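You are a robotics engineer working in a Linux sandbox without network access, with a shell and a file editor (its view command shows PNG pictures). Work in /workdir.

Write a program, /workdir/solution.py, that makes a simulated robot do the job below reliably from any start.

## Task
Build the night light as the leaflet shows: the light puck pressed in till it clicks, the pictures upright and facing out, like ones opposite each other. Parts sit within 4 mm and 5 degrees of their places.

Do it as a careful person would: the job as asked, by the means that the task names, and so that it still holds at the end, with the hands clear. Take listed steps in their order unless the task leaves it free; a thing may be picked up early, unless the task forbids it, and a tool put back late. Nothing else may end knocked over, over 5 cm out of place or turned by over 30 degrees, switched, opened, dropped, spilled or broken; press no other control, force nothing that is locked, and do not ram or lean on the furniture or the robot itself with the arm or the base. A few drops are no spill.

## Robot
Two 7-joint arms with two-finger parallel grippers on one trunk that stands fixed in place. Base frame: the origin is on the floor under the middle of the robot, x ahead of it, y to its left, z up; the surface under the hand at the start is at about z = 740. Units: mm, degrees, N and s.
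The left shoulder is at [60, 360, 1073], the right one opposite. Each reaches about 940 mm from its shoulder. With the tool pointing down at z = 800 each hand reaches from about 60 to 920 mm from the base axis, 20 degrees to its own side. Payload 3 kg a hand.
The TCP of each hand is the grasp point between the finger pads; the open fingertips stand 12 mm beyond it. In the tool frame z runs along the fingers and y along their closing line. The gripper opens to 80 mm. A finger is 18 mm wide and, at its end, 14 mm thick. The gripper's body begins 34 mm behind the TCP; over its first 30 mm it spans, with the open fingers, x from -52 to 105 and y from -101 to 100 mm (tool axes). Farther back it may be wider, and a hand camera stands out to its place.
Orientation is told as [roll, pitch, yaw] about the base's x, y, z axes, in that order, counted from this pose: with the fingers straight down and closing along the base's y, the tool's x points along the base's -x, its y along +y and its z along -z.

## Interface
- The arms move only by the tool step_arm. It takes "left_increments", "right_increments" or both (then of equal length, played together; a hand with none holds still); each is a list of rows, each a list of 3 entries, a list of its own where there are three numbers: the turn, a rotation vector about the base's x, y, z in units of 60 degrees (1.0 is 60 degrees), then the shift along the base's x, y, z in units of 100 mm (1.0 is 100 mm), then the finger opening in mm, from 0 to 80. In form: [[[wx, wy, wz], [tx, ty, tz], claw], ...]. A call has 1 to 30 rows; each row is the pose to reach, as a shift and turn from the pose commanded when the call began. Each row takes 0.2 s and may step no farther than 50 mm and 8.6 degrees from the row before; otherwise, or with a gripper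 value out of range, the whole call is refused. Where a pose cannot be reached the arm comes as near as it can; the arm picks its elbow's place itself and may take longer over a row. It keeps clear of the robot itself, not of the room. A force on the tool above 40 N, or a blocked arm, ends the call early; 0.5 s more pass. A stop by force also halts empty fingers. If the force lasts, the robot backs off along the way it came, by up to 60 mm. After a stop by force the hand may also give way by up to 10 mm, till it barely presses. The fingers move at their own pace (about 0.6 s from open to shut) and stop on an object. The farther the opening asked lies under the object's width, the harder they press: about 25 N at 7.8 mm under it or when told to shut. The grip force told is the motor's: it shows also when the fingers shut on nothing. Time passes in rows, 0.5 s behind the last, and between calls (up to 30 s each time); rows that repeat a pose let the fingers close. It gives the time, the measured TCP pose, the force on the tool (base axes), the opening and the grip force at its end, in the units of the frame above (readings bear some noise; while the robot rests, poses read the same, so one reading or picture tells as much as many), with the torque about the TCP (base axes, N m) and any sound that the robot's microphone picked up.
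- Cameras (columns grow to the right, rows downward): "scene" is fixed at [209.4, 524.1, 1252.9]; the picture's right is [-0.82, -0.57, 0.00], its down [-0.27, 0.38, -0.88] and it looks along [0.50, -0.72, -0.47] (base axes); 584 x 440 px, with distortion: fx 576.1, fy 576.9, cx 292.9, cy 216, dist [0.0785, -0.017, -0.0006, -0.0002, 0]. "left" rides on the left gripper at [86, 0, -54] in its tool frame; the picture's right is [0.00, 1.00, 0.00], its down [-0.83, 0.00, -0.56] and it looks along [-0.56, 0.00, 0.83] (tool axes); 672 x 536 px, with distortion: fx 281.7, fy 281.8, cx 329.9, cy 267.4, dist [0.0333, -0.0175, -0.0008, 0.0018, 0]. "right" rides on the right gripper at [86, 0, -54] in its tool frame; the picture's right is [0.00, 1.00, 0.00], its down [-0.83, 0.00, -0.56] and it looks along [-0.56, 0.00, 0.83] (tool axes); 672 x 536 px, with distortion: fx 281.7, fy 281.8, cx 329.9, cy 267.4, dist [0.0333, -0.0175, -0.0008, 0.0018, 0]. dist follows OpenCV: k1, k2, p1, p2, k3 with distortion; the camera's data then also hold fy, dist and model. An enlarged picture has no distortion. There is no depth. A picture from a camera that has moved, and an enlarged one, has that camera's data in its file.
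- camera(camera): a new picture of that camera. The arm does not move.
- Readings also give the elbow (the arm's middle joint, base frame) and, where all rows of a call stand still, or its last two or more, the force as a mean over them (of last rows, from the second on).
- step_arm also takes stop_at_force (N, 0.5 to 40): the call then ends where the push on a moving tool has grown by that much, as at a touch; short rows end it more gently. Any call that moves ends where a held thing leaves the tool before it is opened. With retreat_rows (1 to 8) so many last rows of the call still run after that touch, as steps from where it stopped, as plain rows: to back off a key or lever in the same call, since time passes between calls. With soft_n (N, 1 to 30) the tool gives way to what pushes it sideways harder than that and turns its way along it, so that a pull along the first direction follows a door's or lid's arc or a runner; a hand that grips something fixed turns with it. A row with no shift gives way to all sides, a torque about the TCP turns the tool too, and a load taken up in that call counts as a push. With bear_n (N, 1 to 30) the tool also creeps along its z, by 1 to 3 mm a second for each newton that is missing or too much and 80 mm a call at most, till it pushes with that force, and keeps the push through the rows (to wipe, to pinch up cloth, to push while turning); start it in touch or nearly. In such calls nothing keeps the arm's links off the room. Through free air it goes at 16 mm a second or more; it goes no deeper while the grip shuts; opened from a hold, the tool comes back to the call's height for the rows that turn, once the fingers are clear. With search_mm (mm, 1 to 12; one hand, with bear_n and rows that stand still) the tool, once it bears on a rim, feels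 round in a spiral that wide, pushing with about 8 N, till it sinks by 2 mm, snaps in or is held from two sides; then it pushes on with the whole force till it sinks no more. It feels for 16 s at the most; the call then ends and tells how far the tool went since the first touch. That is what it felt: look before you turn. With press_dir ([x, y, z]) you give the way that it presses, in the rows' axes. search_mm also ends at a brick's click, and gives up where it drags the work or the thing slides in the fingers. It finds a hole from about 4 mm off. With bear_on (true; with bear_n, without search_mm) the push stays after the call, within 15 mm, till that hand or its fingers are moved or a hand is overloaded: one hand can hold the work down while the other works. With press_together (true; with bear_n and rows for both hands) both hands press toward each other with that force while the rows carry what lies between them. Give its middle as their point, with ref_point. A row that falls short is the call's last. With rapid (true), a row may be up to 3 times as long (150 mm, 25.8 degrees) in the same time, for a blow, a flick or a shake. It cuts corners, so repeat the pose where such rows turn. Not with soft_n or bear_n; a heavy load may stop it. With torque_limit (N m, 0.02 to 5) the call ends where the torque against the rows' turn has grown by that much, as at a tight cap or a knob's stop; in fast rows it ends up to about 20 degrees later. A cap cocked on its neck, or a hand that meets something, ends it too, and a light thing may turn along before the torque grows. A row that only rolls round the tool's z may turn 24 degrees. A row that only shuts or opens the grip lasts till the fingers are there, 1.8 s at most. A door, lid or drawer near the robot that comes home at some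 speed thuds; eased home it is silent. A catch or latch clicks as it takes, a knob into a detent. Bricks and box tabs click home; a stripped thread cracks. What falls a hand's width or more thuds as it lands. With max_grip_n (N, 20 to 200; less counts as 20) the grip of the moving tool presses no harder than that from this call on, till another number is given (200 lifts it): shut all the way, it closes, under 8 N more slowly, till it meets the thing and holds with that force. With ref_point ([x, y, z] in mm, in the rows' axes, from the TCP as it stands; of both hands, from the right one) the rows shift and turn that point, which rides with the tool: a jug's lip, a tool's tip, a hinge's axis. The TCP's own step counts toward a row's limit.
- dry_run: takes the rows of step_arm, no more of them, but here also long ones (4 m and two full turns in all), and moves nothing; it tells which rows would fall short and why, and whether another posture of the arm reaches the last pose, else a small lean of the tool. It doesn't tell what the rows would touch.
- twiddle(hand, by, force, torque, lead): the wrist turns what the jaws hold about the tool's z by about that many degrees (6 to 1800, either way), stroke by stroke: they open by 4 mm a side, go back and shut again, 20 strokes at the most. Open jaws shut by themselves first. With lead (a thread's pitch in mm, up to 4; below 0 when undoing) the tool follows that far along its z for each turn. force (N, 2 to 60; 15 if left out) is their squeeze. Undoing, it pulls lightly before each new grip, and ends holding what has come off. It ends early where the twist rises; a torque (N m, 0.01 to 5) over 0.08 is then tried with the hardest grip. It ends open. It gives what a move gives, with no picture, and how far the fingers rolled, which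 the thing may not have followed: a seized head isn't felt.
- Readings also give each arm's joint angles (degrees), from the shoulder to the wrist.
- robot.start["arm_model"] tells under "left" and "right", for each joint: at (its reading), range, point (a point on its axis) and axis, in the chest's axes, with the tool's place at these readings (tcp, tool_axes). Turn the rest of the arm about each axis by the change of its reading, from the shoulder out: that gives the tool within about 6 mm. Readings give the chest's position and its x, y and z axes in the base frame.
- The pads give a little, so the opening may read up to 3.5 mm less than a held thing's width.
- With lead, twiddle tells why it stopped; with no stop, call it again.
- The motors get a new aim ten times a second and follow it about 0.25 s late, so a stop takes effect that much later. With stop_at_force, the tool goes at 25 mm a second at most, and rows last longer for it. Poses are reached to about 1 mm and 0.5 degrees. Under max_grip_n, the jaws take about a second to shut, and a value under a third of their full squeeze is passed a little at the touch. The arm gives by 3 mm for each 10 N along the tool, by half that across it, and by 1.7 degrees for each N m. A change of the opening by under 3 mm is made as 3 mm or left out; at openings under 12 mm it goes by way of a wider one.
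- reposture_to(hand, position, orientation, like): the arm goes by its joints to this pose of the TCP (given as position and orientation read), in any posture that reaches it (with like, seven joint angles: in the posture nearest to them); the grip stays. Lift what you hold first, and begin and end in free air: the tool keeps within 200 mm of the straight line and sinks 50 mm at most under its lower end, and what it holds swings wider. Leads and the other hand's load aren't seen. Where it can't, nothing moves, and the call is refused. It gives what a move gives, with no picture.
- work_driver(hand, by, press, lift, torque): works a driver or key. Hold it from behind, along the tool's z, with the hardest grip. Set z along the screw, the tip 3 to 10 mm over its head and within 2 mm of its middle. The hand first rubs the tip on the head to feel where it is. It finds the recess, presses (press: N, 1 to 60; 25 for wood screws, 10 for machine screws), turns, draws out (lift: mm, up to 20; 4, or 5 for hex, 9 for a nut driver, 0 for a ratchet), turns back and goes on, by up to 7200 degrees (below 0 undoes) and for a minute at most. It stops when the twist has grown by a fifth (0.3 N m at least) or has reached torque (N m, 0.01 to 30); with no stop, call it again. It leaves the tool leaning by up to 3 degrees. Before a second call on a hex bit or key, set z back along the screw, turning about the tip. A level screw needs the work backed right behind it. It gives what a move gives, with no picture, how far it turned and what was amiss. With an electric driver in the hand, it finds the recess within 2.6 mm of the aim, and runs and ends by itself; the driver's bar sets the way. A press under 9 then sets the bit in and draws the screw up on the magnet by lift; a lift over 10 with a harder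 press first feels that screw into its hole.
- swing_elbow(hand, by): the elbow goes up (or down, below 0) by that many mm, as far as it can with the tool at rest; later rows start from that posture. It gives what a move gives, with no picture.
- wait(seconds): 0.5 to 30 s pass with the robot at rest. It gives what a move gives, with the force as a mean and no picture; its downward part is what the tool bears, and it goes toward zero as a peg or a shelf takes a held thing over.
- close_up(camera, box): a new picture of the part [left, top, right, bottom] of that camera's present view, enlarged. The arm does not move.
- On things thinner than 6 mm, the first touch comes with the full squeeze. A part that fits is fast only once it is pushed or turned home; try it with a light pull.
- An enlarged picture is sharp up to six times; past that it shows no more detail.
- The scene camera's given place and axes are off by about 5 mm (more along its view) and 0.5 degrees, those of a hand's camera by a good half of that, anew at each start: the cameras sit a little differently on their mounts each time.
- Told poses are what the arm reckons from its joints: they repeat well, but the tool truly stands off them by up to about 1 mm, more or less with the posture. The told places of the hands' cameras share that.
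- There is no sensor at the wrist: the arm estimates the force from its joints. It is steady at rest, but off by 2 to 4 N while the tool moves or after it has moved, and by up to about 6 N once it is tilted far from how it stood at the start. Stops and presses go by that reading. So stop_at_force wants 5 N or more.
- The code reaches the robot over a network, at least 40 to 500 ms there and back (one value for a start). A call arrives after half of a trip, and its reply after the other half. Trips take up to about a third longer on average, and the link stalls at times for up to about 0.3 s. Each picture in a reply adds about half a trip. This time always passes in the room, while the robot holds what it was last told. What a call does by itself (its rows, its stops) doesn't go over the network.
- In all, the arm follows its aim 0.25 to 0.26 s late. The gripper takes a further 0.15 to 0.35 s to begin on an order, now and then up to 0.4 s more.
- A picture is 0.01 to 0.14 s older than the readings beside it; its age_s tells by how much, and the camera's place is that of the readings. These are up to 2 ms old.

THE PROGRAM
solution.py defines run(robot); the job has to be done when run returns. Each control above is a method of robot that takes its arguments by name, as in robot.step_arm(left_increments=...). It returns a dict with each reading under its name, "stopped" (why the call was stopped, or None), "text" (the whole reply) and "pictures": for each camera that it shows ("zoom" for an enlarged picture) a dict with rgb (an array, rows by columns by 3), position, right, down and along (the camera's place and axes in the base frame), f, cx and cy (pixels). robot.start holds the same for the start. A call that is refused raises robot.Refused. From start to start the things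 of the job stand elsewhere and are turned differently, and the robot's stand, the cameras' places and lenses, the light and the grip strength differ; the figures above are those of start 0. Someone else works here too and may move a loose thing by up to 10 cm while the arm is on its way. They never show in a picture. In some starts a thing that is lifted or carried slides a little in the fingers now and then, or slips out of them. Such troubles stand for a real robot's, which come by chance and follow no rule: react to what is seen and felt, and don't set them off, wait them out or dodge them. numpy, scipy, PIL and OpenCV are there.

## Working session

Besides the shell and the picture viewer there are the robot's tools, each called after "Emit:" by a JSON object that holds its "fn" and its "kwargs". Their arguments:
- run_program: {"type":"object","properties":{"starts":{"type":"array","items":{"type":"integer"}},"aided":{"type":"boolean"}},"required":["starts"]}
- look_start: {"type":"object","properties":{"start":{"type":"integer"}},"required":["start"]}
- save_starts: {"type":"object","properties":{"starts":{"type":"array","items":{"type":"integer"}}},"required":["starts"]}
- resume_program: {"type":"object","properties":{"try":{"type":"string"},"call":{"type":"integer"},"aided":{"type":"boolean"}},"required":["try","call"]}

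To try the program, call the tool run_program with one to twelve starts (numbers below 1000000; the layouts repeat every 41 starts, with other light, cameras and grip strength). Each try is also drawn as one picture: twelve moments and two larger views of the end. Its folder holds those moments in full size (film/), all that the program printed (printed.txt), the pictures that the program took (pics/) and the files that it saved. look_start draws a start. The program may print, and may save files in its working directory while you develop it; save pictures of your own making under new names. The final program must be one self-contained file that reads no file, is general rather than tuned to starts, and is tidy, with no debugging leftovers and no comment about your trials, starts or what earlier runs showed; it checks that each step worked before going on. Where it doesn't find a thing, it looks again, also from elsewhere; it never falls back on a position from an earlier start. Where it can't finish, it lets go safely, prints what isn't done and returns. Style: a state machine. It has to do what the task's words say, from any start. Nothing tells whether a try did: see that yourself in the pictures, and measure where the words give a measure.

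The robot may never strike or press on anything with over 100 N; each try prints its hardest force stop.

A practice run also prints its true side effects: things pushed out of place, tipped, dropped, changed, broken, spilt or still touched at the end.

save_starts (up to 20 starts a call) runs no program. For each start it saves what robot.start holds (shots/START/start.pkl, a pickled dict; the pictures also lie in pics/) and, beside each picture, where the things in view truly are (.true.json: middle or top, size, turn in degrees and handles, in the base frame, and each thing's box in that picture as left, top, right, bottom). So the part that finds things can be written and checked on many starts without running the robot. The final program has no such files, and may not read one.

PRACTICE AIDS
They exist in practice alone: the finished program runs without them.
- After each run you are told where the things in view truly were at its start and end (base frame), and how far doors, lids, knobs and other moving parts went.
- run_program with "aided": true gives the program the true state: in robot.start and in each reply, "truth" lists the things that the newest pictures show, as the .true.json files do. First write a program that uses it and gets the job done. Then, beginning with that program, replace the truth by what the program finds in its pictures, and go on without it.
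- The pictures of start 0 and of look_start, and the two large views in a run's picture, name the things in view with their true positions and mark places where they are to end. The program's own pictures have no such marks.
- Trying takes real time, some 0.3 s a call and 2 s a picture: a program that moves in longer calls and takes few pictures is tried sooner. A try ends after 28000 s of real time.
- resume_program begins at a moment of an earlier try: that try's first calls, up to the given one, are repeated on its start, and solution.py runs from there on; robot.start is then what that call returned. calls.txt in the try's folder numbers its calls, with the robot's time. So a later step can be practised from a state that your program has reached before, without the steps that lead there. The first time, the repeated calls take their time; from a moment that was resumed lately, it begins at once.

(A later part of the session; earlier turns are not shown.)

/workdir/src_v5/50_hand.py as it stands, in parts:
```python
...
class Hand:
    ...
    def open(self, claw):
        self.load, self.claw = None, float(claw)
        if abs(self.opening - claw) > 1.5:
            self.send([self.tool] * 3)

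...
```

Emit:
{"fn": "run_program", "kwargs": {"starts": [69,229,105]}}

```text
start 69: the program ran to its end; ended at 577 s after 384 calls; force stops 0; side effects: none; picture: runs/035_start69/film.png
truly, at the start (base frame, mm): lamp base middle [661.0, -38.0, 750.0], turned -76.0 degrees; yellow diffuser middle [565.0, 201.0, 772.0], turned 81.0 degrees; lamp post middle [681.0, 245.0, 794.0], turned -86.0 degrees; lamp post middle [684.0, 201.0, 794.0], turned -86.0 degrees; lamp post middle [687.0, 157.0, 794.0], turned -86.0 degrees; lamp post middle [690.0, 113.0, 794.0], turned -86.0 degrees; whale panel middle [700.0, -237.0, 785.0], turned -79.0 degrees; jellyfish panel middle [655.0, -245.0, 785.0], turned -79.0 degrees; jellyfish panel middle [565.0, -263.0, 785.0], turned -79.0 degrees; whale panel middle [610.0, -254.0, 785.0], turned -79.0 degrees; lamp roof middle [654.0, -366.0, 768.0], turned -79.0 degrees; light puck middle [635.0, 211.0, 761.0], turned -7.0 degrees; green lamp tray middle [645.0, -314.0, 751.0], turned -79.0 degrees; beige lamp tray middle [631.0, 175.0, 749.0], turned -86.0 degrees
truly, at the end (base frame, mm): lamp base middle [662.0, -38.0, 750.0], turned -76.0 degrees; yellow diffuser middle [662.0, -38.0, 800.0], turned 80.0 degrees; lamp post middle [609.0, -6.0, 796.0], turned -77.0 degrees; lamp post middle [630.0, -91.0, 796.0], turned 13.0 degrees; lamp post middle [695.0, 15.0, 796.0], turned 12.0 degrees; lamp post middle [716.0, -70.0, 796.0], turned 12.0 degrees; whale panel middle [652.0, 5.0, 801.0], turned -167.0 degrees; jellyfish panel middle [620.0, -48.0, 801.0], turned -76.0 degrees; jellyfish panel middle [705.0, -28.0, 801.0], turned 104.0 degrees; whale panel middle [673.0, -81.0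, 801.0], turned 13.0 degrees; lamp roof middle [663.0, -38.0, 862.0], turned -76.0 degrees; light puck middle [662.0, -38.0, 771.0], turned 149.0 degrees; green lamp tray middle [643.0, -315.0, 751.0], turned -80.0 degrees; beige lamp tray middle [631.0, 176.0, 749.0], turned -86.0 degrees
The night light is built.

start 229: the program ran to its end; ended at 571 s after 389 calls; force stops 0; side effects: none; picture: runs/035_start229/film.png
truly, at the start (base frame, mm): lamp base middle [840.0, 44.0, 750.0], turned 107.0 degrees; yellow diffuser middle [711.0, 184.0, 772.0], turned 59.0 degrees; lamp post middle [786.0, 296.0, 794.0], turned -90.0 degrees; lamp post middle [786.0, 252.0, 794.0], turned -90.0 degrees; lamp post middle [786.0, 208.0, 794.0], turned -90.0 degrees; lamp post middle [786.0, 164.0, 794.0], turned -90.0 degrees; whale panel middle [817.0, -134.0, 785.0], turned -86.0 degrees; jellyfish panel middle [771.0, -137.0, 785.0], turned -86.0 degrees; jellyfish panel middle [679.0, -143.0, 785.0], turned -86.0 degrees; whale panel middle [725.0, -140.0, 785.0], turned -86.0 degrees; lamp roof middle [755.0, -257.0, 768.0], turned -86.0 degrees; light puck middle [673.0, 286.0, 761.0], turned 42.0 degrees; green lamp tray middle [752.0, -205.0, 751.0], turned -86.0 degrees
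truly, at the end (base frame, mm): lamp base middle [708.0, 11.0, 750.0], turned 109.0 degrees; yellow diffuser middle [707.0, 11.0, 800.0], turned 50.0 degrees; lamp post middle [652.0, 38.0, 796.0], turned -71.0 degrees; lamp post middle [681.0, -45.0, 796.0], turned 19.0 degrees; lamp post middle [735.0, 67.0, 796.0], turned 19.0 degrees; lamp post middle [764.0, -16.0, 796.0], turned 19.0 degrees; whale panel middle [694.0, 53.0, 801.0], turned -161.0 degrees; jellyfish panel middle [667.0, -3.0, 801.0], turned -71.0 degrees; jellyfish panel middle [749.0, 25.0, 801.0], turned 109.0 degrees; whale panel middle [723.0, -30.0, 801.0], turned 19.0 degrees; lamp roof middle [707.0, 11.0, 863.0], turned -161.0 degrees; light puck middle [708.0, 11.0, 771.0], turned 31.0 degrees
truly, parts that move: brown mailer tuck flap turns from 90 (shut) to 0 (open) degrees: 0 at the start, 0 to 0 on the way, 0 at the end
The night light is built.

start 105: the program ran to its end; ended at 196 s after 100 calls; force stops 0; side effects: none; picture: runs/035_start105/film.png
truly, at the start (base frame, mm): lamp base middle [689.0, -2.0, 750.0], turned -176.0 degrees; yellow diffuser middle [647.0, 201.0, 772.0], turned 9.0 degrees; lamp post middle [686.0, 246.0, 794.0], turned -90.0 degrees; lamp post middle [686.0, 202.0, 794.0], turned -90.0 degrees; lamp post middle [686.0, 158.0, 794.0], turned -90.0 degrees; lamp post middle [686.0, 114.0, 794.0], turned -90.0 degrees; whale panel middle [720.0, -241.0, 785.0], turned -101.0 degrees; jellyfish panel middle [675.0, -233.0, 785.0], turned -101.0 degrees; jellyfish panel middle [585.0, -215.0, 785.0], turned -101.0 degrees; whale panel middle [630.0, -224.0, 785.0], turned -101.0 degrees; lamp roof middle [630.0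, -344.0, 768.0], turned -101.0 degrees; light puck middle [591.0, 220.0, 761.0], turned -90.0 degrees; beige lamp tray middle [631.0, 180.0, 749.0], turned -90.0 degrees; green lamp tray middle [640.0, -293.0, 751.0], turned -101.0 degrees; night light leaflet middle [936.0, -27.0, 873.0], turned -82.0 degrees
truly, at the end (base frame, mm): lamp base middle [689.0, -2.0, 750.0], turned -176.0 degrees; yellow diffuser middle [647.0, 201.0, 772.0], turned 9.0 degrees; lamp post middle [686.0, 246.0, 794.0], turned -90.0 degrees; lamp post middle [686.0, 202.0, 794.0], turned -90.0 degrees; lamp post middle [686.0, 158.0, 794.0], turned -90.0 degrees; lamp post middle [686.0, 114.0, 794.0], turned -90.0 degrees; whale panel middle [720.0, -241.0, 785.0], turned -101.0 degrees; jellyfish panel middle [675.0, -233.0, 785.0], turned -101.0 degrees; jellyfish panel middle [585.0, -215.0, 785.0], turned -101.0 degrees; whale panel middle [630.0, -224.0, 785.0], turned -101.0 degrees; lamp roof middle [630.0, -344.0, 768.0], turned -101.0 degrees; light puck middle [591.0, 220.0, 761.0], turned -90.0 degrees; green lamp tray middle [640.0, -293.0, 751.0], turned -101.0 degrees; beige lamp tray middle [631.0, 180.0, 749.0], turned -90.0 degrees
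SURVEY: not found: green tray
SURVEY: not found: green tray
SURVEY: not found: green tray
SURVEY: not found: green tray
SURVEY: not found: green tray
SURVEY: not found: green tray
SURVEY: not found: green tray
SURVEY: not found: green tray
Not fitted: puck, diffuser, post, post, post, post, panel, panel, panel, panel, roof
```

```bash
cd /workdir; ls runs/035_start105/pics | grep png | head -12; python3 - <<'E'
from PIL import Image
import glob
fs=[f for f in sorted(glob.glob('runs/035_start105/pics/*.png')) if '/000_' not in f][:4]
W=Image.new('RGB',(2*600,2*479))
for i,f in enumerate(fs): W.paste(Image.open(f).convert('RGB').resize((600,479)),((i%2)*600,(i//2)*479))
W.save('/tmp/m.png')
E
```

```text
000_left.png
000_right.png
000_scene.png
002_left.png
004_right.png
005_left.png
006_right.png
010_left.png
011_right.png
015_left.png
016_right.png
020_left.png
```

View /tmp/m.png

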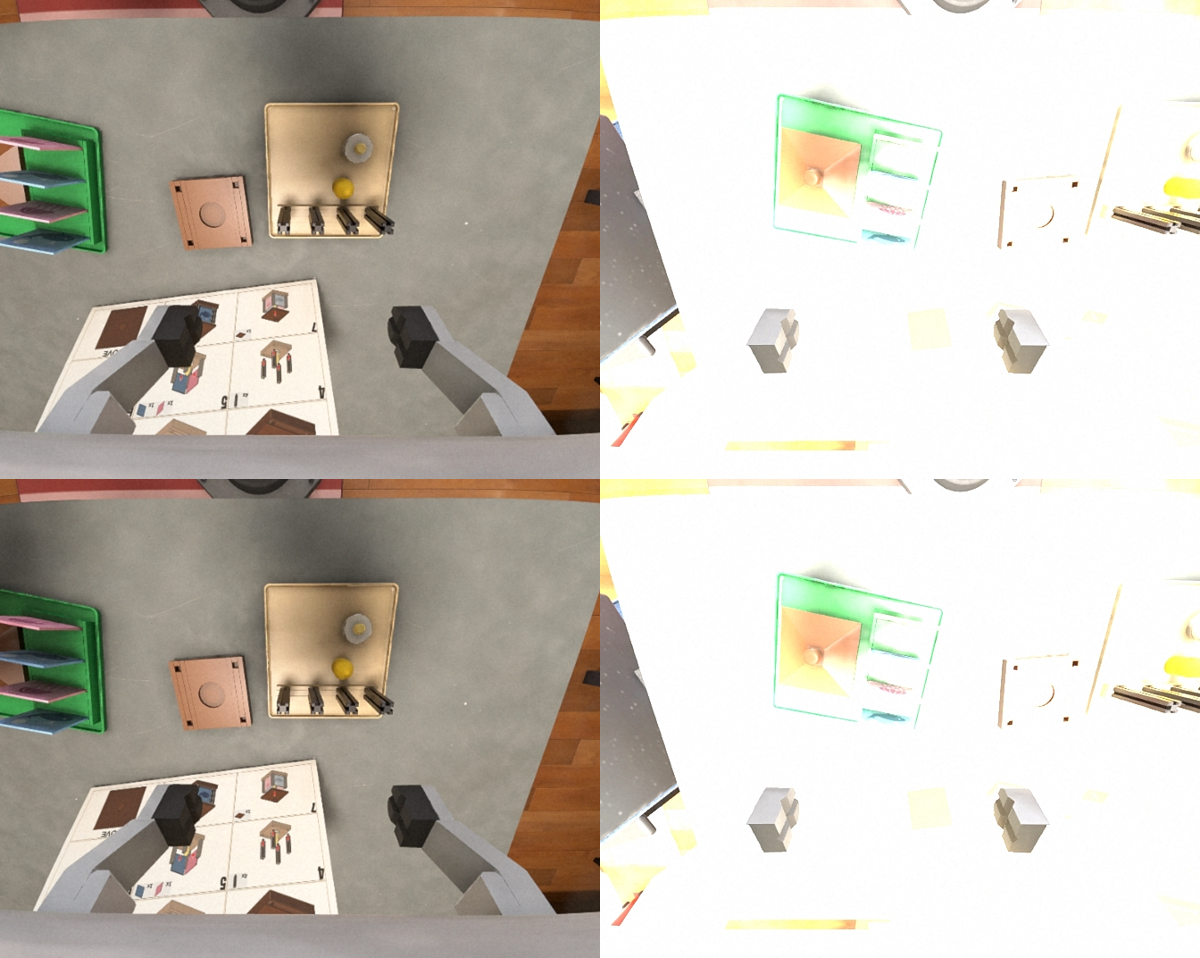

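```bash
cd /workdir && ls runs/035_start105 runs/035_start105/pics | head -80 && cat runs/035_start105/printed.txt | head -30 && cat runs/035_start105/calls.txt | head -60
```

```text
runs/035_start105:
calls.txt
film
film.png
pics
printed.txt
solution.py

runs/035_start105/pics:
000_left.json
000_left.png
000_right.json
000_right.png
000_scene.json
000_scene.png
002_left.json
002_left.png
004_right.json
004_right.png
005_left.json
005_left.png
006_right.json
006_right.png
010_left.json
010_left.png
011_right.json
011_right.png
015_left.json
015_left.png
016_right.json
016_right.png
020_left.json
020_left.png
021_right.json
021_right.png
025_left.json
025_left.png
026_right.json
026_right.png
030_left.json
030_left.png
031_right.json
031_right.png
035_left.json
035_left.png
036_right.json
036_right.png
040_left.json
040_left.png
041_right.json
041_right.png
045_left.json
045_left.png
046_right.json
046_right.png
050_left.json
050_left.png
051_right.json
051_right.png
055_left.json
055_left.png
056_right.json
056_right.png
060_left.json
060_left.png
061_right.json
061_right.png
065_left.json
065_left.png
066_right.json
066_right.png
070_left.json
070_left.png
071_right.json
071_right.png
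075_left.json
075_left.png
076_right.json
076_right.png
080_left.json
SURVEY: not found: green tray
SURVEY: not found: green tray
SURVEY: not found: green tray
SURVEY: not found: green tray
SURVEY: not found: green tray
SURVEY: not found: green tray
SURVEY: not found: green tray
SURVEY: not found: green tray
Not fitted: puck, diffuser, post, post, post, post, panel, panel, panel, panel, roof
1 1.4 s step_arm
2 1.5 s camera
3 3.4 s step_arm
4 3.5 s camera
5 3.9 s camera
6 4.1 s camera
7 8.5 s step_arm
8 9.7 s step_arm
9 9.8 s camera
10 10.0 s camera
11 15.9 s step_arm
12 17.9 s step_arm
13 18.0 s camera
14 18.2 s camera
15 25.3 s step_arm
16 27.3 s step_arm
17 27.4 s camera
18 27.6 s camera
19 31.7 s step_arm
20 33.9 s step_arm
21 34.0 s camera
22 34.2 s camera
23 40.4 s step_arm
24 42.0 s step_arm
25 42.1 s camera
26 42.3 s camera
27 50.4 s step_arm
28 52.0 s step_arm
29 52.1 s camera
30 52.3 s camera
31 57.3 s step_arm
32 58.9 s step_arm
33 59.0 s camera
34 59.2 s camera
35 65.1 s step_arm
36 66.3 s step_arm
37 66.4 s camera
38 66.6 s camera
39 73.6 s step_arm
40 74.8 s step_arm
41 74.9 s camera
42 75.1 s camera
43 79.0 s step_arm
44 80.4 s step_arm
45 80.5 s camera
46 80.7 s camera
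47 87.2 s step_arm
48 90.0 s step_arm
49 90.1 s camera
50 90.2 s camera
51 96.0 s step_arm
52 98.7 s step_arm
53 98.8 s camera
54 99.0 s camera
55 103.8 s step_arm
56 106.6 s step_arm
57 106.7 s camera
58 106.9 s camera
59 113.5 s step_arm
60 115.1 s step_arm
```

```bash
cd /workdir && wc -l src/*.py && cat src/10_geometry.py src/20_shapes.py
```

```text
  111 src/10_geometry.py
  143 src/20_shapes.py
  198 src/30_vision.py
  109 src/40_finding.py
  190 src/50_hand.py
  815 src/60_job.py
 1566 total
"""Builds the night light by its leaflet: puck, diffuser, four posts, four picture panels, roof.

The hands' cameras find the things by colour, then closely by fitting the edges of their shapes. Each part is
measured again in the fingers, lowered into its seat by feel and looked at afterwards. Job is the state machine;
after any trouble it surveys the table anew.
"""

import collections
import dataclasses
import enum
import functools
import itertools
import math

import cv2
import numpy as np
from scipy import ndimage
from scipy.spatial import ConvexHull
from scipy.spatial.transform import Rotation

# ---------------------------------------------------------------------------
# Poses (4 x 4 matrices; millimetres and degrees)
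# ---------------------------------------------------------------------------

UP = np.array([0.0, 0.0, 1.0])


def pose(position=(0, 0, 0), turn=(0, 0, 0)):
    """The pose with this position and rotation vector."""
    matrix = np.eye(4)
    matrix[:3, :3] = Rotation.from_rotvec(np.array(turn, float), degrees=True).as_matrix()
    matrix[:3, 3] = position
    return matrix


def upright(position, yaw=0.0):
    return pose(position, (0, 0, yaw))


def inverse(frame):
    return np.linalg.inv(frame)


def place(frame, points):
    return np.asarray(points, float) @ frame[:3, :3].T + frame[:3, 3]


def shifted(frame, shift):
    """The frame moved along the robot's axes."""
    moved = frame.copy()
    moved[:3, 3] += shift
    return moved


def lifted(frame, height):
    return shifted(frame, (0, 0, height))


def turned(frame, point, turn):
    """The frame turned about this point, which like the turn is given in the robot's axes."""
    return pose(point, turn) @ shifted(frame, -point)


def turn_between(start, end):
    return Rotation.from_matrix(end[:3, :3] @ start[:3, :3].T).as_rotvec(degrees=True)


def distance(one, other):
    return float(np.linalg.norm(one[:3, 3] - other[:3, 3]))


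def angle(one, other):
    return float(np.linalg.norm(turn_between(one, other)))


def between(start, end, share):
    frame = pose(turn=share * turn_between(start, end)) @ start
    frame[:3, 3] = start[:3, 3] + share * (end[:3, 3] - start[:3, 3])
    return frame


def bearing(vector):
    return math.degrees(math.atan2(vector[1], vector[0]))


def yaw_of(frame):
    return bearing(frame[:3, 0])


def wrap(degrees, period=360.0):
    return (degrees + period / 2) % period - period / 2


def unit(vectors):
    return vectors / np.maximum(np.linalg.norm(vectors, axis=-1, keepdims=True), 1e-9)


FINGERS_DOWN = pose(turn=(0, 180, 0))


def tool_pose(position, yaw=0.0, pitch=0.0):
    """Fingers down. At yaw 0 the camera is on the robot's side; pitch above 0 raises it."""
    return upright(position, yaw) @ pose(turn=(0, pitch, 0)) @ FINGERS_DOWN


def tool_yaw(tool):
    return wrap(bearing(tool[:3, 1]) - 90)


def slant_of(tool, axis=UP):
    return math.degrees(math.acos(np.clip(-tool[:3, 2] @ axis, -1, 1)))

# ---------------------------------------------------------------------------
# Shapes: unions of convex solids, for fitting to pictures and for clearance
# ---------------------------------------------------------------------------

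def box(x, y, z):
    """Corners of a box; each argument is a range, or a half width about zero."""
    spans = [span if np.ndim(span) else (-span, span) for span in (x, y, z)]
    return np.array(list(itertools.product(*spans)), float)


def ring(radius, z, count=36):
    turns = np.arange(count) * 2 * np.pi / count
    return np.column_stack([radius * np.cos(turns), radius * np.sin(turns), np.full(count, z)])


def lathe(*profile):
    return np.vstack([ring(radius, z) for radius, z in profile])


def square(x, y, half, z):
    return np.array([(x + i * half, y + j * half, z) for i, j in ((1, 1), (-1, 1), (-1, -1), (1, -1))])


def rims(*loops):
    """Marks round openings in a top face."""
    return [(a, b, UP) for loop in loops for a, b in zip(loop, np.roll(loop, 1, axis=0))]


def grooves(half, length):
    """Marks along a groove in each side of a square bar."""
    mouths = [np.array([(half, y, 0), (half, y, length), (1, 0, 0)]) for y in (-2, 2)]
    return [place(upright((0, 0, 0), yaw), mouth) for yaw in range(0, 360, 90) for mouth in mouths]


class Shape:
    """Convex solids given by their corners, and marks: lines on their faces, each as two ends and a normal."""

    def __init__(self, *solids, marks=(), colour=None, pitch=1.5):
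        self.colour = colour
        self.solids = solids
        self.corners = np.vstack(solids)
        self.middle = (self.corners.min(axis=0) + self.corners.max(axis=0)) / 2
        self.planes = []
        lines = []
        for corners in solids:
            hull = ConvexHull(corners)
            self.planes.append(np.unique(hull.equations.round(5), axis=0))
            normals = hull.equations[:, :3]
            for face, k in itertools.product(range(len(normals)), range(3)):
                other = hull.neighbors[face, k]
                if face < other and normals[face] @ normals[other] < 0.99999:
                    ends = corners[np.delete(hull.simplices[face], k)]
                    lines.append((*ends, normals[face], normals[other], normals[face] @ normals[other] < 0.8))
        lines += [(a, b, normal, normal, True) for a, b, normal in marks]
        samples = []
        for a, b, first, second, sharp in lines:
            count = max(1, int(np.linalg.norm(b - a) / pitch))
            samples += [(a + (b - a) * (k + 0.5) / count, unit(b - a), first, second, sharp) for k in range(count)]
        self.points, self.along, self.first, self.second, self.sharp = map(np.array, zip(*samples))
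        self.skin = self.points[np.unique((self.points / 5).round(), axis=0, return_index=True)[1]]

    def hides(self, eye, points, margin):
        """Which points the shape, grown by the margin, hides from the eye (all in its own frame)."""
        hidden = np.zeros(len(points), bool)
        for planes in self.planes:
            outside = planes[:, :3] @ eye + planes[:, 3] - margin
            rate = (points - eye) @ planes[:, :3].T
            rate[np.abs(rate) < 1e-9] = 1e-9
            crossing = -outside / rate
            enter = np.where(rate < 0, crossing, 0).max(axis=1)
            leave = np.where(rate > 0, crossing, 1).min(axis=1)
            hidden |= np.maximum(enter, 0) < np.minimum(leave, 1)
        return hidden

    def gap(self, points):
        """How far the points (in its own frame) stay outside the shape, at the least."""
        return min((points @ planes[:, :3].T + planes[:, 3]).max(axis=1).min() for planes in self.planes)


def tray(half_x, half_y, rack):
    walls = [box(side * np.array([half_x - 5, half_x]), half_y, (0, TRAY_RIM)) for side in (1, -1)]
    walls += [box(half_x, side * np.array([half_y - 5, half_y]), (0, TRAY_RIM)) for side in (1, -1)]
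    return Shape(rack, *walls, pitch=5.0)


TABLE_Z = 740.0
TRAY_FLOOR, TRAY_RIM, POST_RACK_TOP = 4.0, 12.0, 18.0
BASE_TOP, RECESS_DEPTH, HOLE_OFFSET = 20.0, 6.0, 44.0
POST_LENGTH, TENON_LENGTH = 85.0, 13.0
PANEL_HEIGHT = 83.0
PUCK_TOP = 18.0
HOLES = HOLE_OFFSET * np.array([(1, -1), (1, 1), (-1, -1), (-1, 1)])

# A part's frame is at the middle of its foot, z up; a post's foot is its shoulder.
# A panel's picture looks along its -x. A tray's x points away from the robot.
BASE = Shape(box(56, 56, (0, BASE_TOP)), colour="brown", pitch=1.2,
             marks=rims(ring(20.6, BASE_TOP, 72), *[square(x, y, 4.6, BASE_TOP) for x, y in HOLES]))
PUCK = Shape(lathe((19, 0), (20, 1), (20, 17), (19, PUCK_TOP)), lathe((6.5, 10), (6.5, 31), (4.5, 34)), colour="white")
DIFFUSER = Shape(lathe((14, 0), (14, 28)), lathe((13.5, 14), (15, 28), (12, 40), (5, 52), (0.3, 56)), colour="yellow")
POST = Shape(np.vstack([box(8, 8, (0, POST_LENGTH - 1.5)), square(0, 0, 7, POST_LENGTH)]),
             np.vstack([box(4, 4, (1.5 - TENON_LENGTH, 5)), square(0, 0, 3, -TENON_LENGTH)]),
             marks=grooves(8, POST_LENGTH - 1.5), colour="black", pitch=1.0)
PANEL = Shape(box(1.5, 39, (0, PANEL_HEIGHT)), colour="pastel", pitch=1.0)
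ROOF = Shape(np.vstack([box(56.5, 56.5, (0, 10)), square(0, 0, 12, 27)]),
             lathe((7, 32), (10.5, 35), (10.5, 47.5), (8, 49)), colour="brown")
BEIGE_TRAY = tray(100, 95, box((43, 67), 81, (0, POST_RACK_TOP)))
GREEN_TRAY = tray(100, 120, box(80, (19, 113), (0, 22)))


def posts_at(*spots):
    return Shape(*[POST.solids[0] + (x, y, 0) for x, y in spots], colour="black", pitch=1.0)


GATE = posts_at((0, HOLE_OFFSET), (0, -HOLE_OFFSET))
CORNER_POSTS = posts_at(*HOLES)

POST_SLOTS = [upright((55, y, POST_RACK_TOP)) for y in (-66, -22, 22, 66)]
PANEL_SLOTS = [upright((x, 66, TRAY_FLOOR)) for x in (-69, -23, 23, 69)]


@functools.lru_cache(maxsize=None)
def gripper_shape(opening):
    """The gripper's body and fingers, in the tool frame."""
    solids = [box(21, 101, (-105, -34))]
    for side in (1, -1):
        inner = opening / 2
        solids.append(box(9, side * (inner + np.array([0, 14.3])), (-5.5, 12)))
        solids.append(np.vstack([box(9, side * (inner + np.array([8, 15.5])), (-6, -5.5)),
                                 box(11, side * (inner + np.array([10.5, 27])), (-34, -22))]))
    return Shape(*solids, pitch=6.0)


@functools.lru_cache(maxsize=None)
def finger_pads(opening):
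    pads = [np.vstack([box(half, side * (opening / 2 + np.array([0, 9.5])), (-5.2, tip))
                       for half, tip in ((8.7, 9), (7.7, 11), (5.7, 12))]) for side in (1, -1)]
    return Shape(*pads, colour="black", pitch=0.7)


CAMERA_AND_WRIST = Shape(box((68, 105), 14, (-72, -35)), box((-55, -20), 26, (-95, -50)), box(46, 46, (-220, -105)),
                         np.vstack([box((70, 75), 7, (-68, -56)), box((20, 25), 7, (-100, -84))]), pitch=6.0)
```

```bash
cd /workdir && cat src/30_vision.py src/40_finding.py
```

```text
# ---------------------------------------------------------------------------
# Pictures and the fitting of shapes to them
# ---------------------------------------------------------------------------

def ramp(values, low, high):
    return np.clip((values - low) / (high - low), 0, 1)


def likeness(colour, rgb):
    """From 0 to 1: how much white-balanced pixels (1 is the table's brightness) have this colour."""
    red, green, blue = np.moveaxis(rgb + 0.03, -1, 0)
    r, b, light = np.log(red / green), np.log(blue / green), rgb.mean(axis=-1)
    if colour == "brown":
        return ramp(r, 0.06, 0.13) * ramp(r + 0.7 * b, 0.0, 0.06) * ramp(b, 0.04, 0.0) * ramp(light, 0.1, 0.2)
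    if colour == "beige":
        return ramp(-b, 0.03, 0.07) * ramp(r + 0.7 * b, 0.07, 0.02) * ramp(r, -0.03, 0.0) * ramp(b, -0.8, -0.6)
    if colour == "yellow":
        return ramp(-b, 0.45, 0.7) * ramp(r, -0.05, 0.02) * ramp(r + 0.45 * b, 0.1, 0.0)
    if colour == "white":
        return ramp(b, -0.11, -0.05) * ramp(light, 0.5, 0.8)
    if colour == "green":
        return ramp(-r, 0.06, 0.16) * ramp(-b, 0.02, 0.1)
    if colour == "pink":
        return ramp(r, 0.06, 0.14) * ramp(b, 0.0, 0.05)
    if colour == "blue":
        return ramp(-r, 0.06, 0.16) * ramp(b, 0.02, 0.08)
    if colour == "glare":
        return likeness("white", rgb) * ramp(r, -0.2, -0.1) * ramp(light, 1.2, 1.45)
    if colour == "pastel":
        return np.maximum(likeness("pink", rgb), likeness("blue", rgb))
    if colour == "grey":
        return ramp(np.hypot(r, b), 0.22, 0.14)
    if colour == "black":
        return ramp(light, 0.62, 0.42) * ramp(np.abs(r), 0.35, 0.25)
    return np.ones(rgb.shape[:-1])


class View:
    """A picture with its camera's pose. Screens are (shape, frame, margin) of what may hide other things."""

    def __init__(self, picture, frame, white=1.0, hands=()):
        self.rgb = picture["rgb"].astype(np.float32) / np.float32(white)
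        self.frame = frame
        self.focal = np.array([picture["f"], picture.get("fy", picture["f"])])
        self.centre = np.array([picture["cx"], picture["cy"]])
        self.distortion = np.array(picture.get("dist", np.zeros(5)), float)
        self.hands = list(hands)

    def project(self, points):
        local = place(inverse(self.frame), points)
        flat = local[..., :2] / np.maximum(local[..., 2:], 1.0)
        k1, k2, p1, p2, k3 = self.distortion
        x, y = flat[..., 0], flat[..., 1]
        rr = np.minimum(x * x + y * y, 2.6)
        radial = 1 + rr * (k1 + rr * (k2 + rr * k3))
        bent = np.stack([x * radial + 2 * p1 * x * y + p2 * (rr + 2 * x * x),
                         y * radial + 2 * p2 * x * y + p1 * (rr + 2 * y * y)], axis=-1)
        return bent * self.focal + self.centre

    def contains(self, pixels, border=3):
        size = np.array(self.rgb.shape[1::-1])
        return ((pixels > border) & (pixels < size - 1 - border)).all(axis=-1)

    def sample(self, pixels):
        pixels = pixels.astype(np.float32)
        return cv2.remap(self.rgb, pixels[..., 0], pixels[..., 1], cv2.INTER_LINEAR, borderMode=cv2.BORDER_REPLICATE)

    def sees(self, points, screens=()):
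        seen = self.contains(self.project(points))
        for shape, frame, margin in (*self.hands, *screens):
            into = inverse(frame)
            seen[seen] = ~shape.hides(place(into, self.frame[:3, 3]), place(into, points[seen]), margin)
        return seen

    def covered(self, screens):
        """The pixels on and just round which these things show."""
        mask = np.zeros(self.rgb.shape[:2], np.uint8)
        for shape, frame, _ in screens:
            for solid in shape.solids:
                cv2.fillConvexPoly(mask, cv2.convexHull(self.project(place(frame, solid)).astype(np.int32)), 1)
        return ndimage.maximum_filter(mask, 7) > 0


class Edges:
    """The edges of a shape that one view shows, and how strongly the picture changes across each."""

    def __init__(self, view, shape, frame, reach, screens=()):
        eye = view.frame[:3, 3]
        to_eye = place(inverse(frame), eye) - shape.points
        first, second = (shape.first * to_eye).sum(axis=1) > 0, (shape.second * to_eye).sum(axis=1) > 0
        keep = np.flatnonzero((first != second) | (first & second & shape.sharp))
        keep = keep[view.sees(place(frame, shape.points[keep]), [(shape, frame, -0.05), *screens])]
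        self.count = len(keep)
        if not self.count:
            return
        self.outline = (first != second)[keep]
        self.points = place(frame, shape.points[keep])
        pixels = view.project(self.points)
        slope = np.stack([view.project(self.points + 0.1 * axis) - pixels for axis in np.eye(3)], axis=-1) / 0.1
        along = np.einsum("nij,nj->ni", slope, shape.along[keep] @ frame[:3, :3].T)
        self.scale = float(np.median(view.focal[0] / ((self.points - eye) @ view.frame[:3, 2])))
        self.weight = np.minimum(np.linalg.norm(along, axis=1) / self.scale, 1.0)
        along = unit(along)
        across = along[:, ::-1] * (1, -1)
        outward = np.einsum("nij,nj->ni", slope, (shape.first + shape.second)[keep] @ frame[:3, :3].T)
        across *= np.where((across * outward).sum(axis=1) < 0, -1, 1)[:, None]
        self.gradient = np.einsum("ni,nij->nj", across, slope)

        self.steps = np.arange(-int(reach * self.scale) - 5, int(reach * self.scale) + 6)
        line = pixels[:, None] + self.steps[:, None] * across[:, None]
        colours = np.mean([view.sample(line + k * along[:, None]) for k in (-2, -1, 0, 1, 2)], axis=0)
        self.change = np.linalg.norm(ndimage.gaussian_filter1d(colours, 1.0, axis=1, order=1), axis=2)
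        self.response = np.tanh(self.change / (0.012 + 0.04 * colours.mean(axis=2))) ** 2
        if shape.colour:
            like = np.pad(likeness(shape.colour, colours), ((0, 0), (3, 3)), mode="edge")
            leaving = like[:, :-6] * (1 - like[:, 6:])
            self.response *= np.where(self.outline[:, None], 0.4 + 0.6 * leaving, 0.5)
        self.pixels, self.across = pixels, across

    def motion(self, frame):
        """Pixels that each edge moves across itself per mm and per degree, along and about the frame's axes."""
        turning = np.radians(np.cross(self.points - frame[:3, 3], self.gradient))
        return np.hstack([self.gradient @ frame[:3, :3], turning @ frame[:3, :3]])

    def votes(self, offsets, blur):
        response = ndimage.gaussian_filter1d(self.response, max(blur * self.scale, 0.5), axis=1)
        columns = np.clip(np.rint(offsets).astype(int) - self.steps[0], 0, len(self.steps) - 1)
        return self.weight @ np.take_along_axis(response, columns, axis=1)

    def nearest(self, spread):
        """For each edge the offset, in pixels, of the likeliest edge of the picture, and its strength."""
        change = self.change
        peak = (change[:, 1:-1] >= change[:, :-2]) & (change[:, 1:-1] > change[:, 2:])
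        closeness = np.exp(-0.5 * (self.steps[1:-1] / max(spread * self.scale, 1.2)) ** 2)
        merit = peak * self.response[:, 1:-1] * change[:, 1:-1] ** 0.3 * closeness
        rows, best = np.arange(self.count), merit.argmax(axis=1) + 1
        before, top, after = (change[rows, best + k] for k in (-1, 0, 1))
        offset = self.steps[best] + 0.5 * (before - after) / np.minimum(before - 2 * top + after, -1e-9)
        return offset, self.response[rows, best] * (merit.max(axis=1) > 1e-3)


def edges_in(views, shape, frame, reach, screens):
    found = [Edges(view, shape, frame, reach, screens) for view in views]
    return [edges for edges in found if edges.count > 8]


def search(views, shape, frame, spans, pivot=np.eye(4), screens=(), steps=17):
    """The best pose on a grid; spans are its half widths along and about the axes of the pivot, set in the shape."""
    spans = np.array(spans, float)
    axes = frame @ pivot
    grid = np.array(list(itertools.product(*[np.linspace(-s, s, steps) if s else [0.0] for s in spans])))
    radius = np.linalg.norm(shape.corners - pivot[:3, 3], axis=1).max()
    reach = np.linalg.norm(spans[:3]) + radius * math.radians(np.linalg.norm(spans[3:]))
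    total = np.zeros(len(grid))
    for edges in edges_in(views, shape, frame, reach, screens):
        total += edges.votes(edges.motion(axes) @ grid.T, spans[:3].max() / steps)
    best = grid[total.argmax()] if total.any() else np.zeros(6)
    return axes @ pose(best[:3], best[3:]) @ inverse(pivot)


def refine(views, shape, frame, doubt, pivot=np.eye(4), screens=(), spreads=(1.0, 0.6, 0.4, 0.3)):
    """Least squares on the edges. The doubt tells how far the pose may be off, along and about the pivot's axes.

    Returns the pose and its support: the share of its edges that the pictures confirm.
    """
    stiffness = 1 / np.maximum(doubt, 1e-4) ** 2
    moved, support = np.zeros(6), 0.0
    for spread in spreads:
        axes = frame @ pivot
        found = edges_in(views, shape, frame, 3 * spread, screens)
        if not found:
            return frame, 0.0
        rows = np.vstack([edges.motion(axes) for edges in found])
        offsets, strengths = np.hstack([edges.nearest(spread) for edges in found])
        lengths = np.concatenate([edges.weight for edges in found])
        slack = np.concatenate([np.full(edges.count, max(0.8 * spread * edges.scale, 0.8)) for edges in found])
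        step = np.zeros(6)
        for _ in range(8):
            misfit = (offsets - rows @ step) / slack
            trust = np.minimum(2 * strengths, 1) * lengths / (1 + misfit ** 2) ** 2 / slack ** 2
            weighted = rows.T * trust
            step = np.linalg.solve(weighted @ rows + np.diag(stiffness), weighted @ offsets - stiffness * moved)
        moved += step
        frame = axes @ pose(step[:3], step[3:]) @ inverse(pivot)
        votes = lengths * np.where(np.concatenate([edges.outline for edges in found]), 1, 0.4)
        support = float(np.average((strengths > 0.12) & (np.abs(misfit) < 2), weights=votes))
    return frame, support


def fit(views, shape, frame, spans, doubt, pivot=np.eye(4), screens=()):
    return refine(views, shape, search(views, shape, frame, spans, pivot, screens), doubt, pivot, screens)


def clearly_best(fits):
    """The first of these (pose, support) pairs, unless the pictures clearly prefer another."""
    best = max(fits, key=lambda found: found[1])
    return best if best[1] > fits[0][1] + 0.04 else fits[0]
# ---------------------------------------------------------------------------
# Finding things on a chart: the table seen from straight above
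# ---------------------------------------------------------------------------

def table_white(picture):
    """The colour of the grey table, which fills most of a picture taken from above."""
    rgb = picture["rgb"][60:330:3, ::3].reshape(-1, 3) + 1.0
    tints = np.log(rgb[:, [0, 2]] / rgb[:, 1:2])
    usable = (rgb.mean(axis=1) > 50) & (rgb.max(axis=1) < 230)
    tint = np.array([0.0, -0.06])
    for width in (0.15, 0.08, 0.05, 0.04):
        gaps = np.where(usable, np.linalg.norm(tints - tint, axis=1), 9.0)
        chosen = gaps <= max(width, np.percentile(gaps, 2))
        tint = np.median(tints[chosen], axis=0)
    return np.median(rgb[chosen, 1]) * np.exp([tint[0], 0.0, tint[1]])


class Chart:
    """How much the views show of one colour on a level plane: from -1 to 1, and 0 where it is unseen."""

    STEP = 2.5
    X, Y = np.meshgrid(np.arange(300, 1100, STEP), np.arange(-700, 600, STEP), indexing="ij")

    def __init__(self, views, height, colour):
        points = np.stack([self.X, self.Y, np.full(self.X.shape, TABLE_Z + height)], axis=-1)
        total, weights = np.zeros(self.X.shape), np.full(self.X.shape, 1e-6)
        for view in views:
            steepness = unit(view.frame[:3, 3] - points)[..., 2]
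            weight = view.sees(points.reshape(-1, 3)).reshape(self.X.shape) * steepness ** 8
            rgb = cv2.GaussianBlur(view.sample(view.project(points)), (3, 3), 0.6)
            total += weight * (2 * likeness(colour, rgb) - 1)
            weights += weight
        self.values = (total / weights).astype(np.float32)

    def best(self, half, band, yaws=(0,), allowed=True):
        """Where an outline (a rectangle's half sides, or a radius) has the colour just inside and not just outside."""
        size = int((np.linalg.norm(half) + band) / self.STEP) + 1
        x, y = np.mgrid[-size:size + 1, -size:size + 1] * self.STEP
        found = []
        for yaw in yaws:
            local = place(upright((0, 0, 0), -yaw), np.stack([x, y, 0 * x], axis=-1))[..., :2]
            out = (np.abs(local) - half).max(axis=-1) if np.ndim(half) else np.hypot(x, y) - half
            inside, outside = (out < 0) & (out > -band), (out > 0) & (out < band)
            kernel = 0.5 * (inside / inside.sum() - outside / outside.sum())
            scores = np.where(allowed, cv2.filter2D(self.values, -1, kernel, borderType=cv2.BORDER_CONSTANT), -1)
            cell = scores.argmax()
            found.append((float(scores.flat[cell]), self.X.flat[cell], self.Y.flat[cell], yaw))
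        score, x, y, yaw = max(found)
        return upright((x, y, TABLE_Z), yaw), score

    @classmethod
    def within(cls, frame, half_x, half_y):
        local = place(inverse(frame), np.stack([cls.X, cls.Y, 0 * cls.X], axis=-1))
        return (np.abs(local[..., 0]) < half_x) & (np.abs(local[..., 1]) < half_y)


def evidence(view, colour, twins, others):
    """For each pixel: 1 where it shows the colour, -2 where it plainly shows what lies under things, 0 where unsure.

    Twins (of that colour) and others are the screens of the known parts.
    """
    rgb = cv2.GaussianBlur(view.rgb, (0, 0), 0.8)
    slope = ndimage.gaussian_gradient_magnitude(np.log(rgb.mean(axis=2) + 0.1), 0.8)
    rough = ramp(ndimage.maximum_filter(slope, 5), 0.012, 0.03)
    like = likeness(colour, rgb)
    if colour == "pastel":
        like = np.maximum(like, likeness("glare", rgb))
    if colour == "black":
        like = rough * np.maximum(like, 0.85 * likeness("grey", rgb) * ramp(rgb.mean(axis=2), 1.5, 1.2))
    table = likeness("grey", rgb) * (1 - rough)
    ground = np.max([table, *[likeness(each, rgb) for each in ("green", "brown", "beige")]], axis=0)
    return (like - 2 * ground * (1 - like) * ~view.covered(others)) * ~view.covered(twins)


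class Cloud:
    """How much the views agree that one colour fills each cell of a block above the table: from -1 to 1."""

    STEP, HALF, HEIGHT = 3.0, 210.0, 135.0

    def __init__(self, views, middle, colour, twins, others):
        self.corner = np.array([middle[0] - self.HALF, middle[1] - self.HALF, TABLE_Z])
        size = (np.array([2 * self.HALF, 2 * self.HALF, self.HEIGHT]) / self.STEP).astype(int)
        points = self.corner + self.STEP * np.indices(size).reshape(3, -1).T
        total = np.zeros(len(points))
        for view in views:
            votes = evidence(view, colour, twins, others)
            total += view.sees(points) * ndimage.map_coordinates(votes, view.project(points).T[::-1], order=1)
        self.values = ndimage.gaussian_filter(np.maximum(total / len(views), -1).reshape(size), 0.5)

    def best(self, shape, radius):
        """The pose, in any attitude and this near the middle, that puts the shape best inside the colour; its score."""
        dice = np.random.default_rng(0)
        body = dice.permutation(shape.skin - shape.middle)[:80]
        body -= np.clip(body / 4, -2, 2)
        near = np.hypot(*(self.STEP * np.indices(self.values.shape)[:2] - self.HALF)) < radius
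        cells = np.unravel_index(np.argsort(-self.values * near, axis=None)[:2000], self.values.shape)
        middles = self.corner + self.STEP * dice.choice(np.column_stack(cells), 12000)
        turns = Rotation.from_quat(dice.normal(size=(len(middles), 4)))
        for spread in np.geomspace(10, 0.5, 16):
            points = np.einsum("nij,kj->nki", turns.as_matrix(), body) + middles[:, None]
            places = (points - self.corner) / self.STEP
            scores = ndimage.map_coordinates(self.values, places.T, order=1, cval=-1).mean(axis=0)
            best = np.argsort(-scores)[:200]
            frame = pose(middles[best[0]], turns[best[0]].as_rotvec(degrees=True)) @ pose(-shape.middle)
            shakes = spread * dice.normal(size=(2, 15 * len(best), 3))
            shakes[:, :len(best)] = 0
            middles = middles[np.tile(best, 15)] + shakes[0] / 2
            turns = Rotation.from_rotvec(shakes[1], degrees=True) * turns[np.tile(best, 15)]
        return frame, float(scores.max())
```

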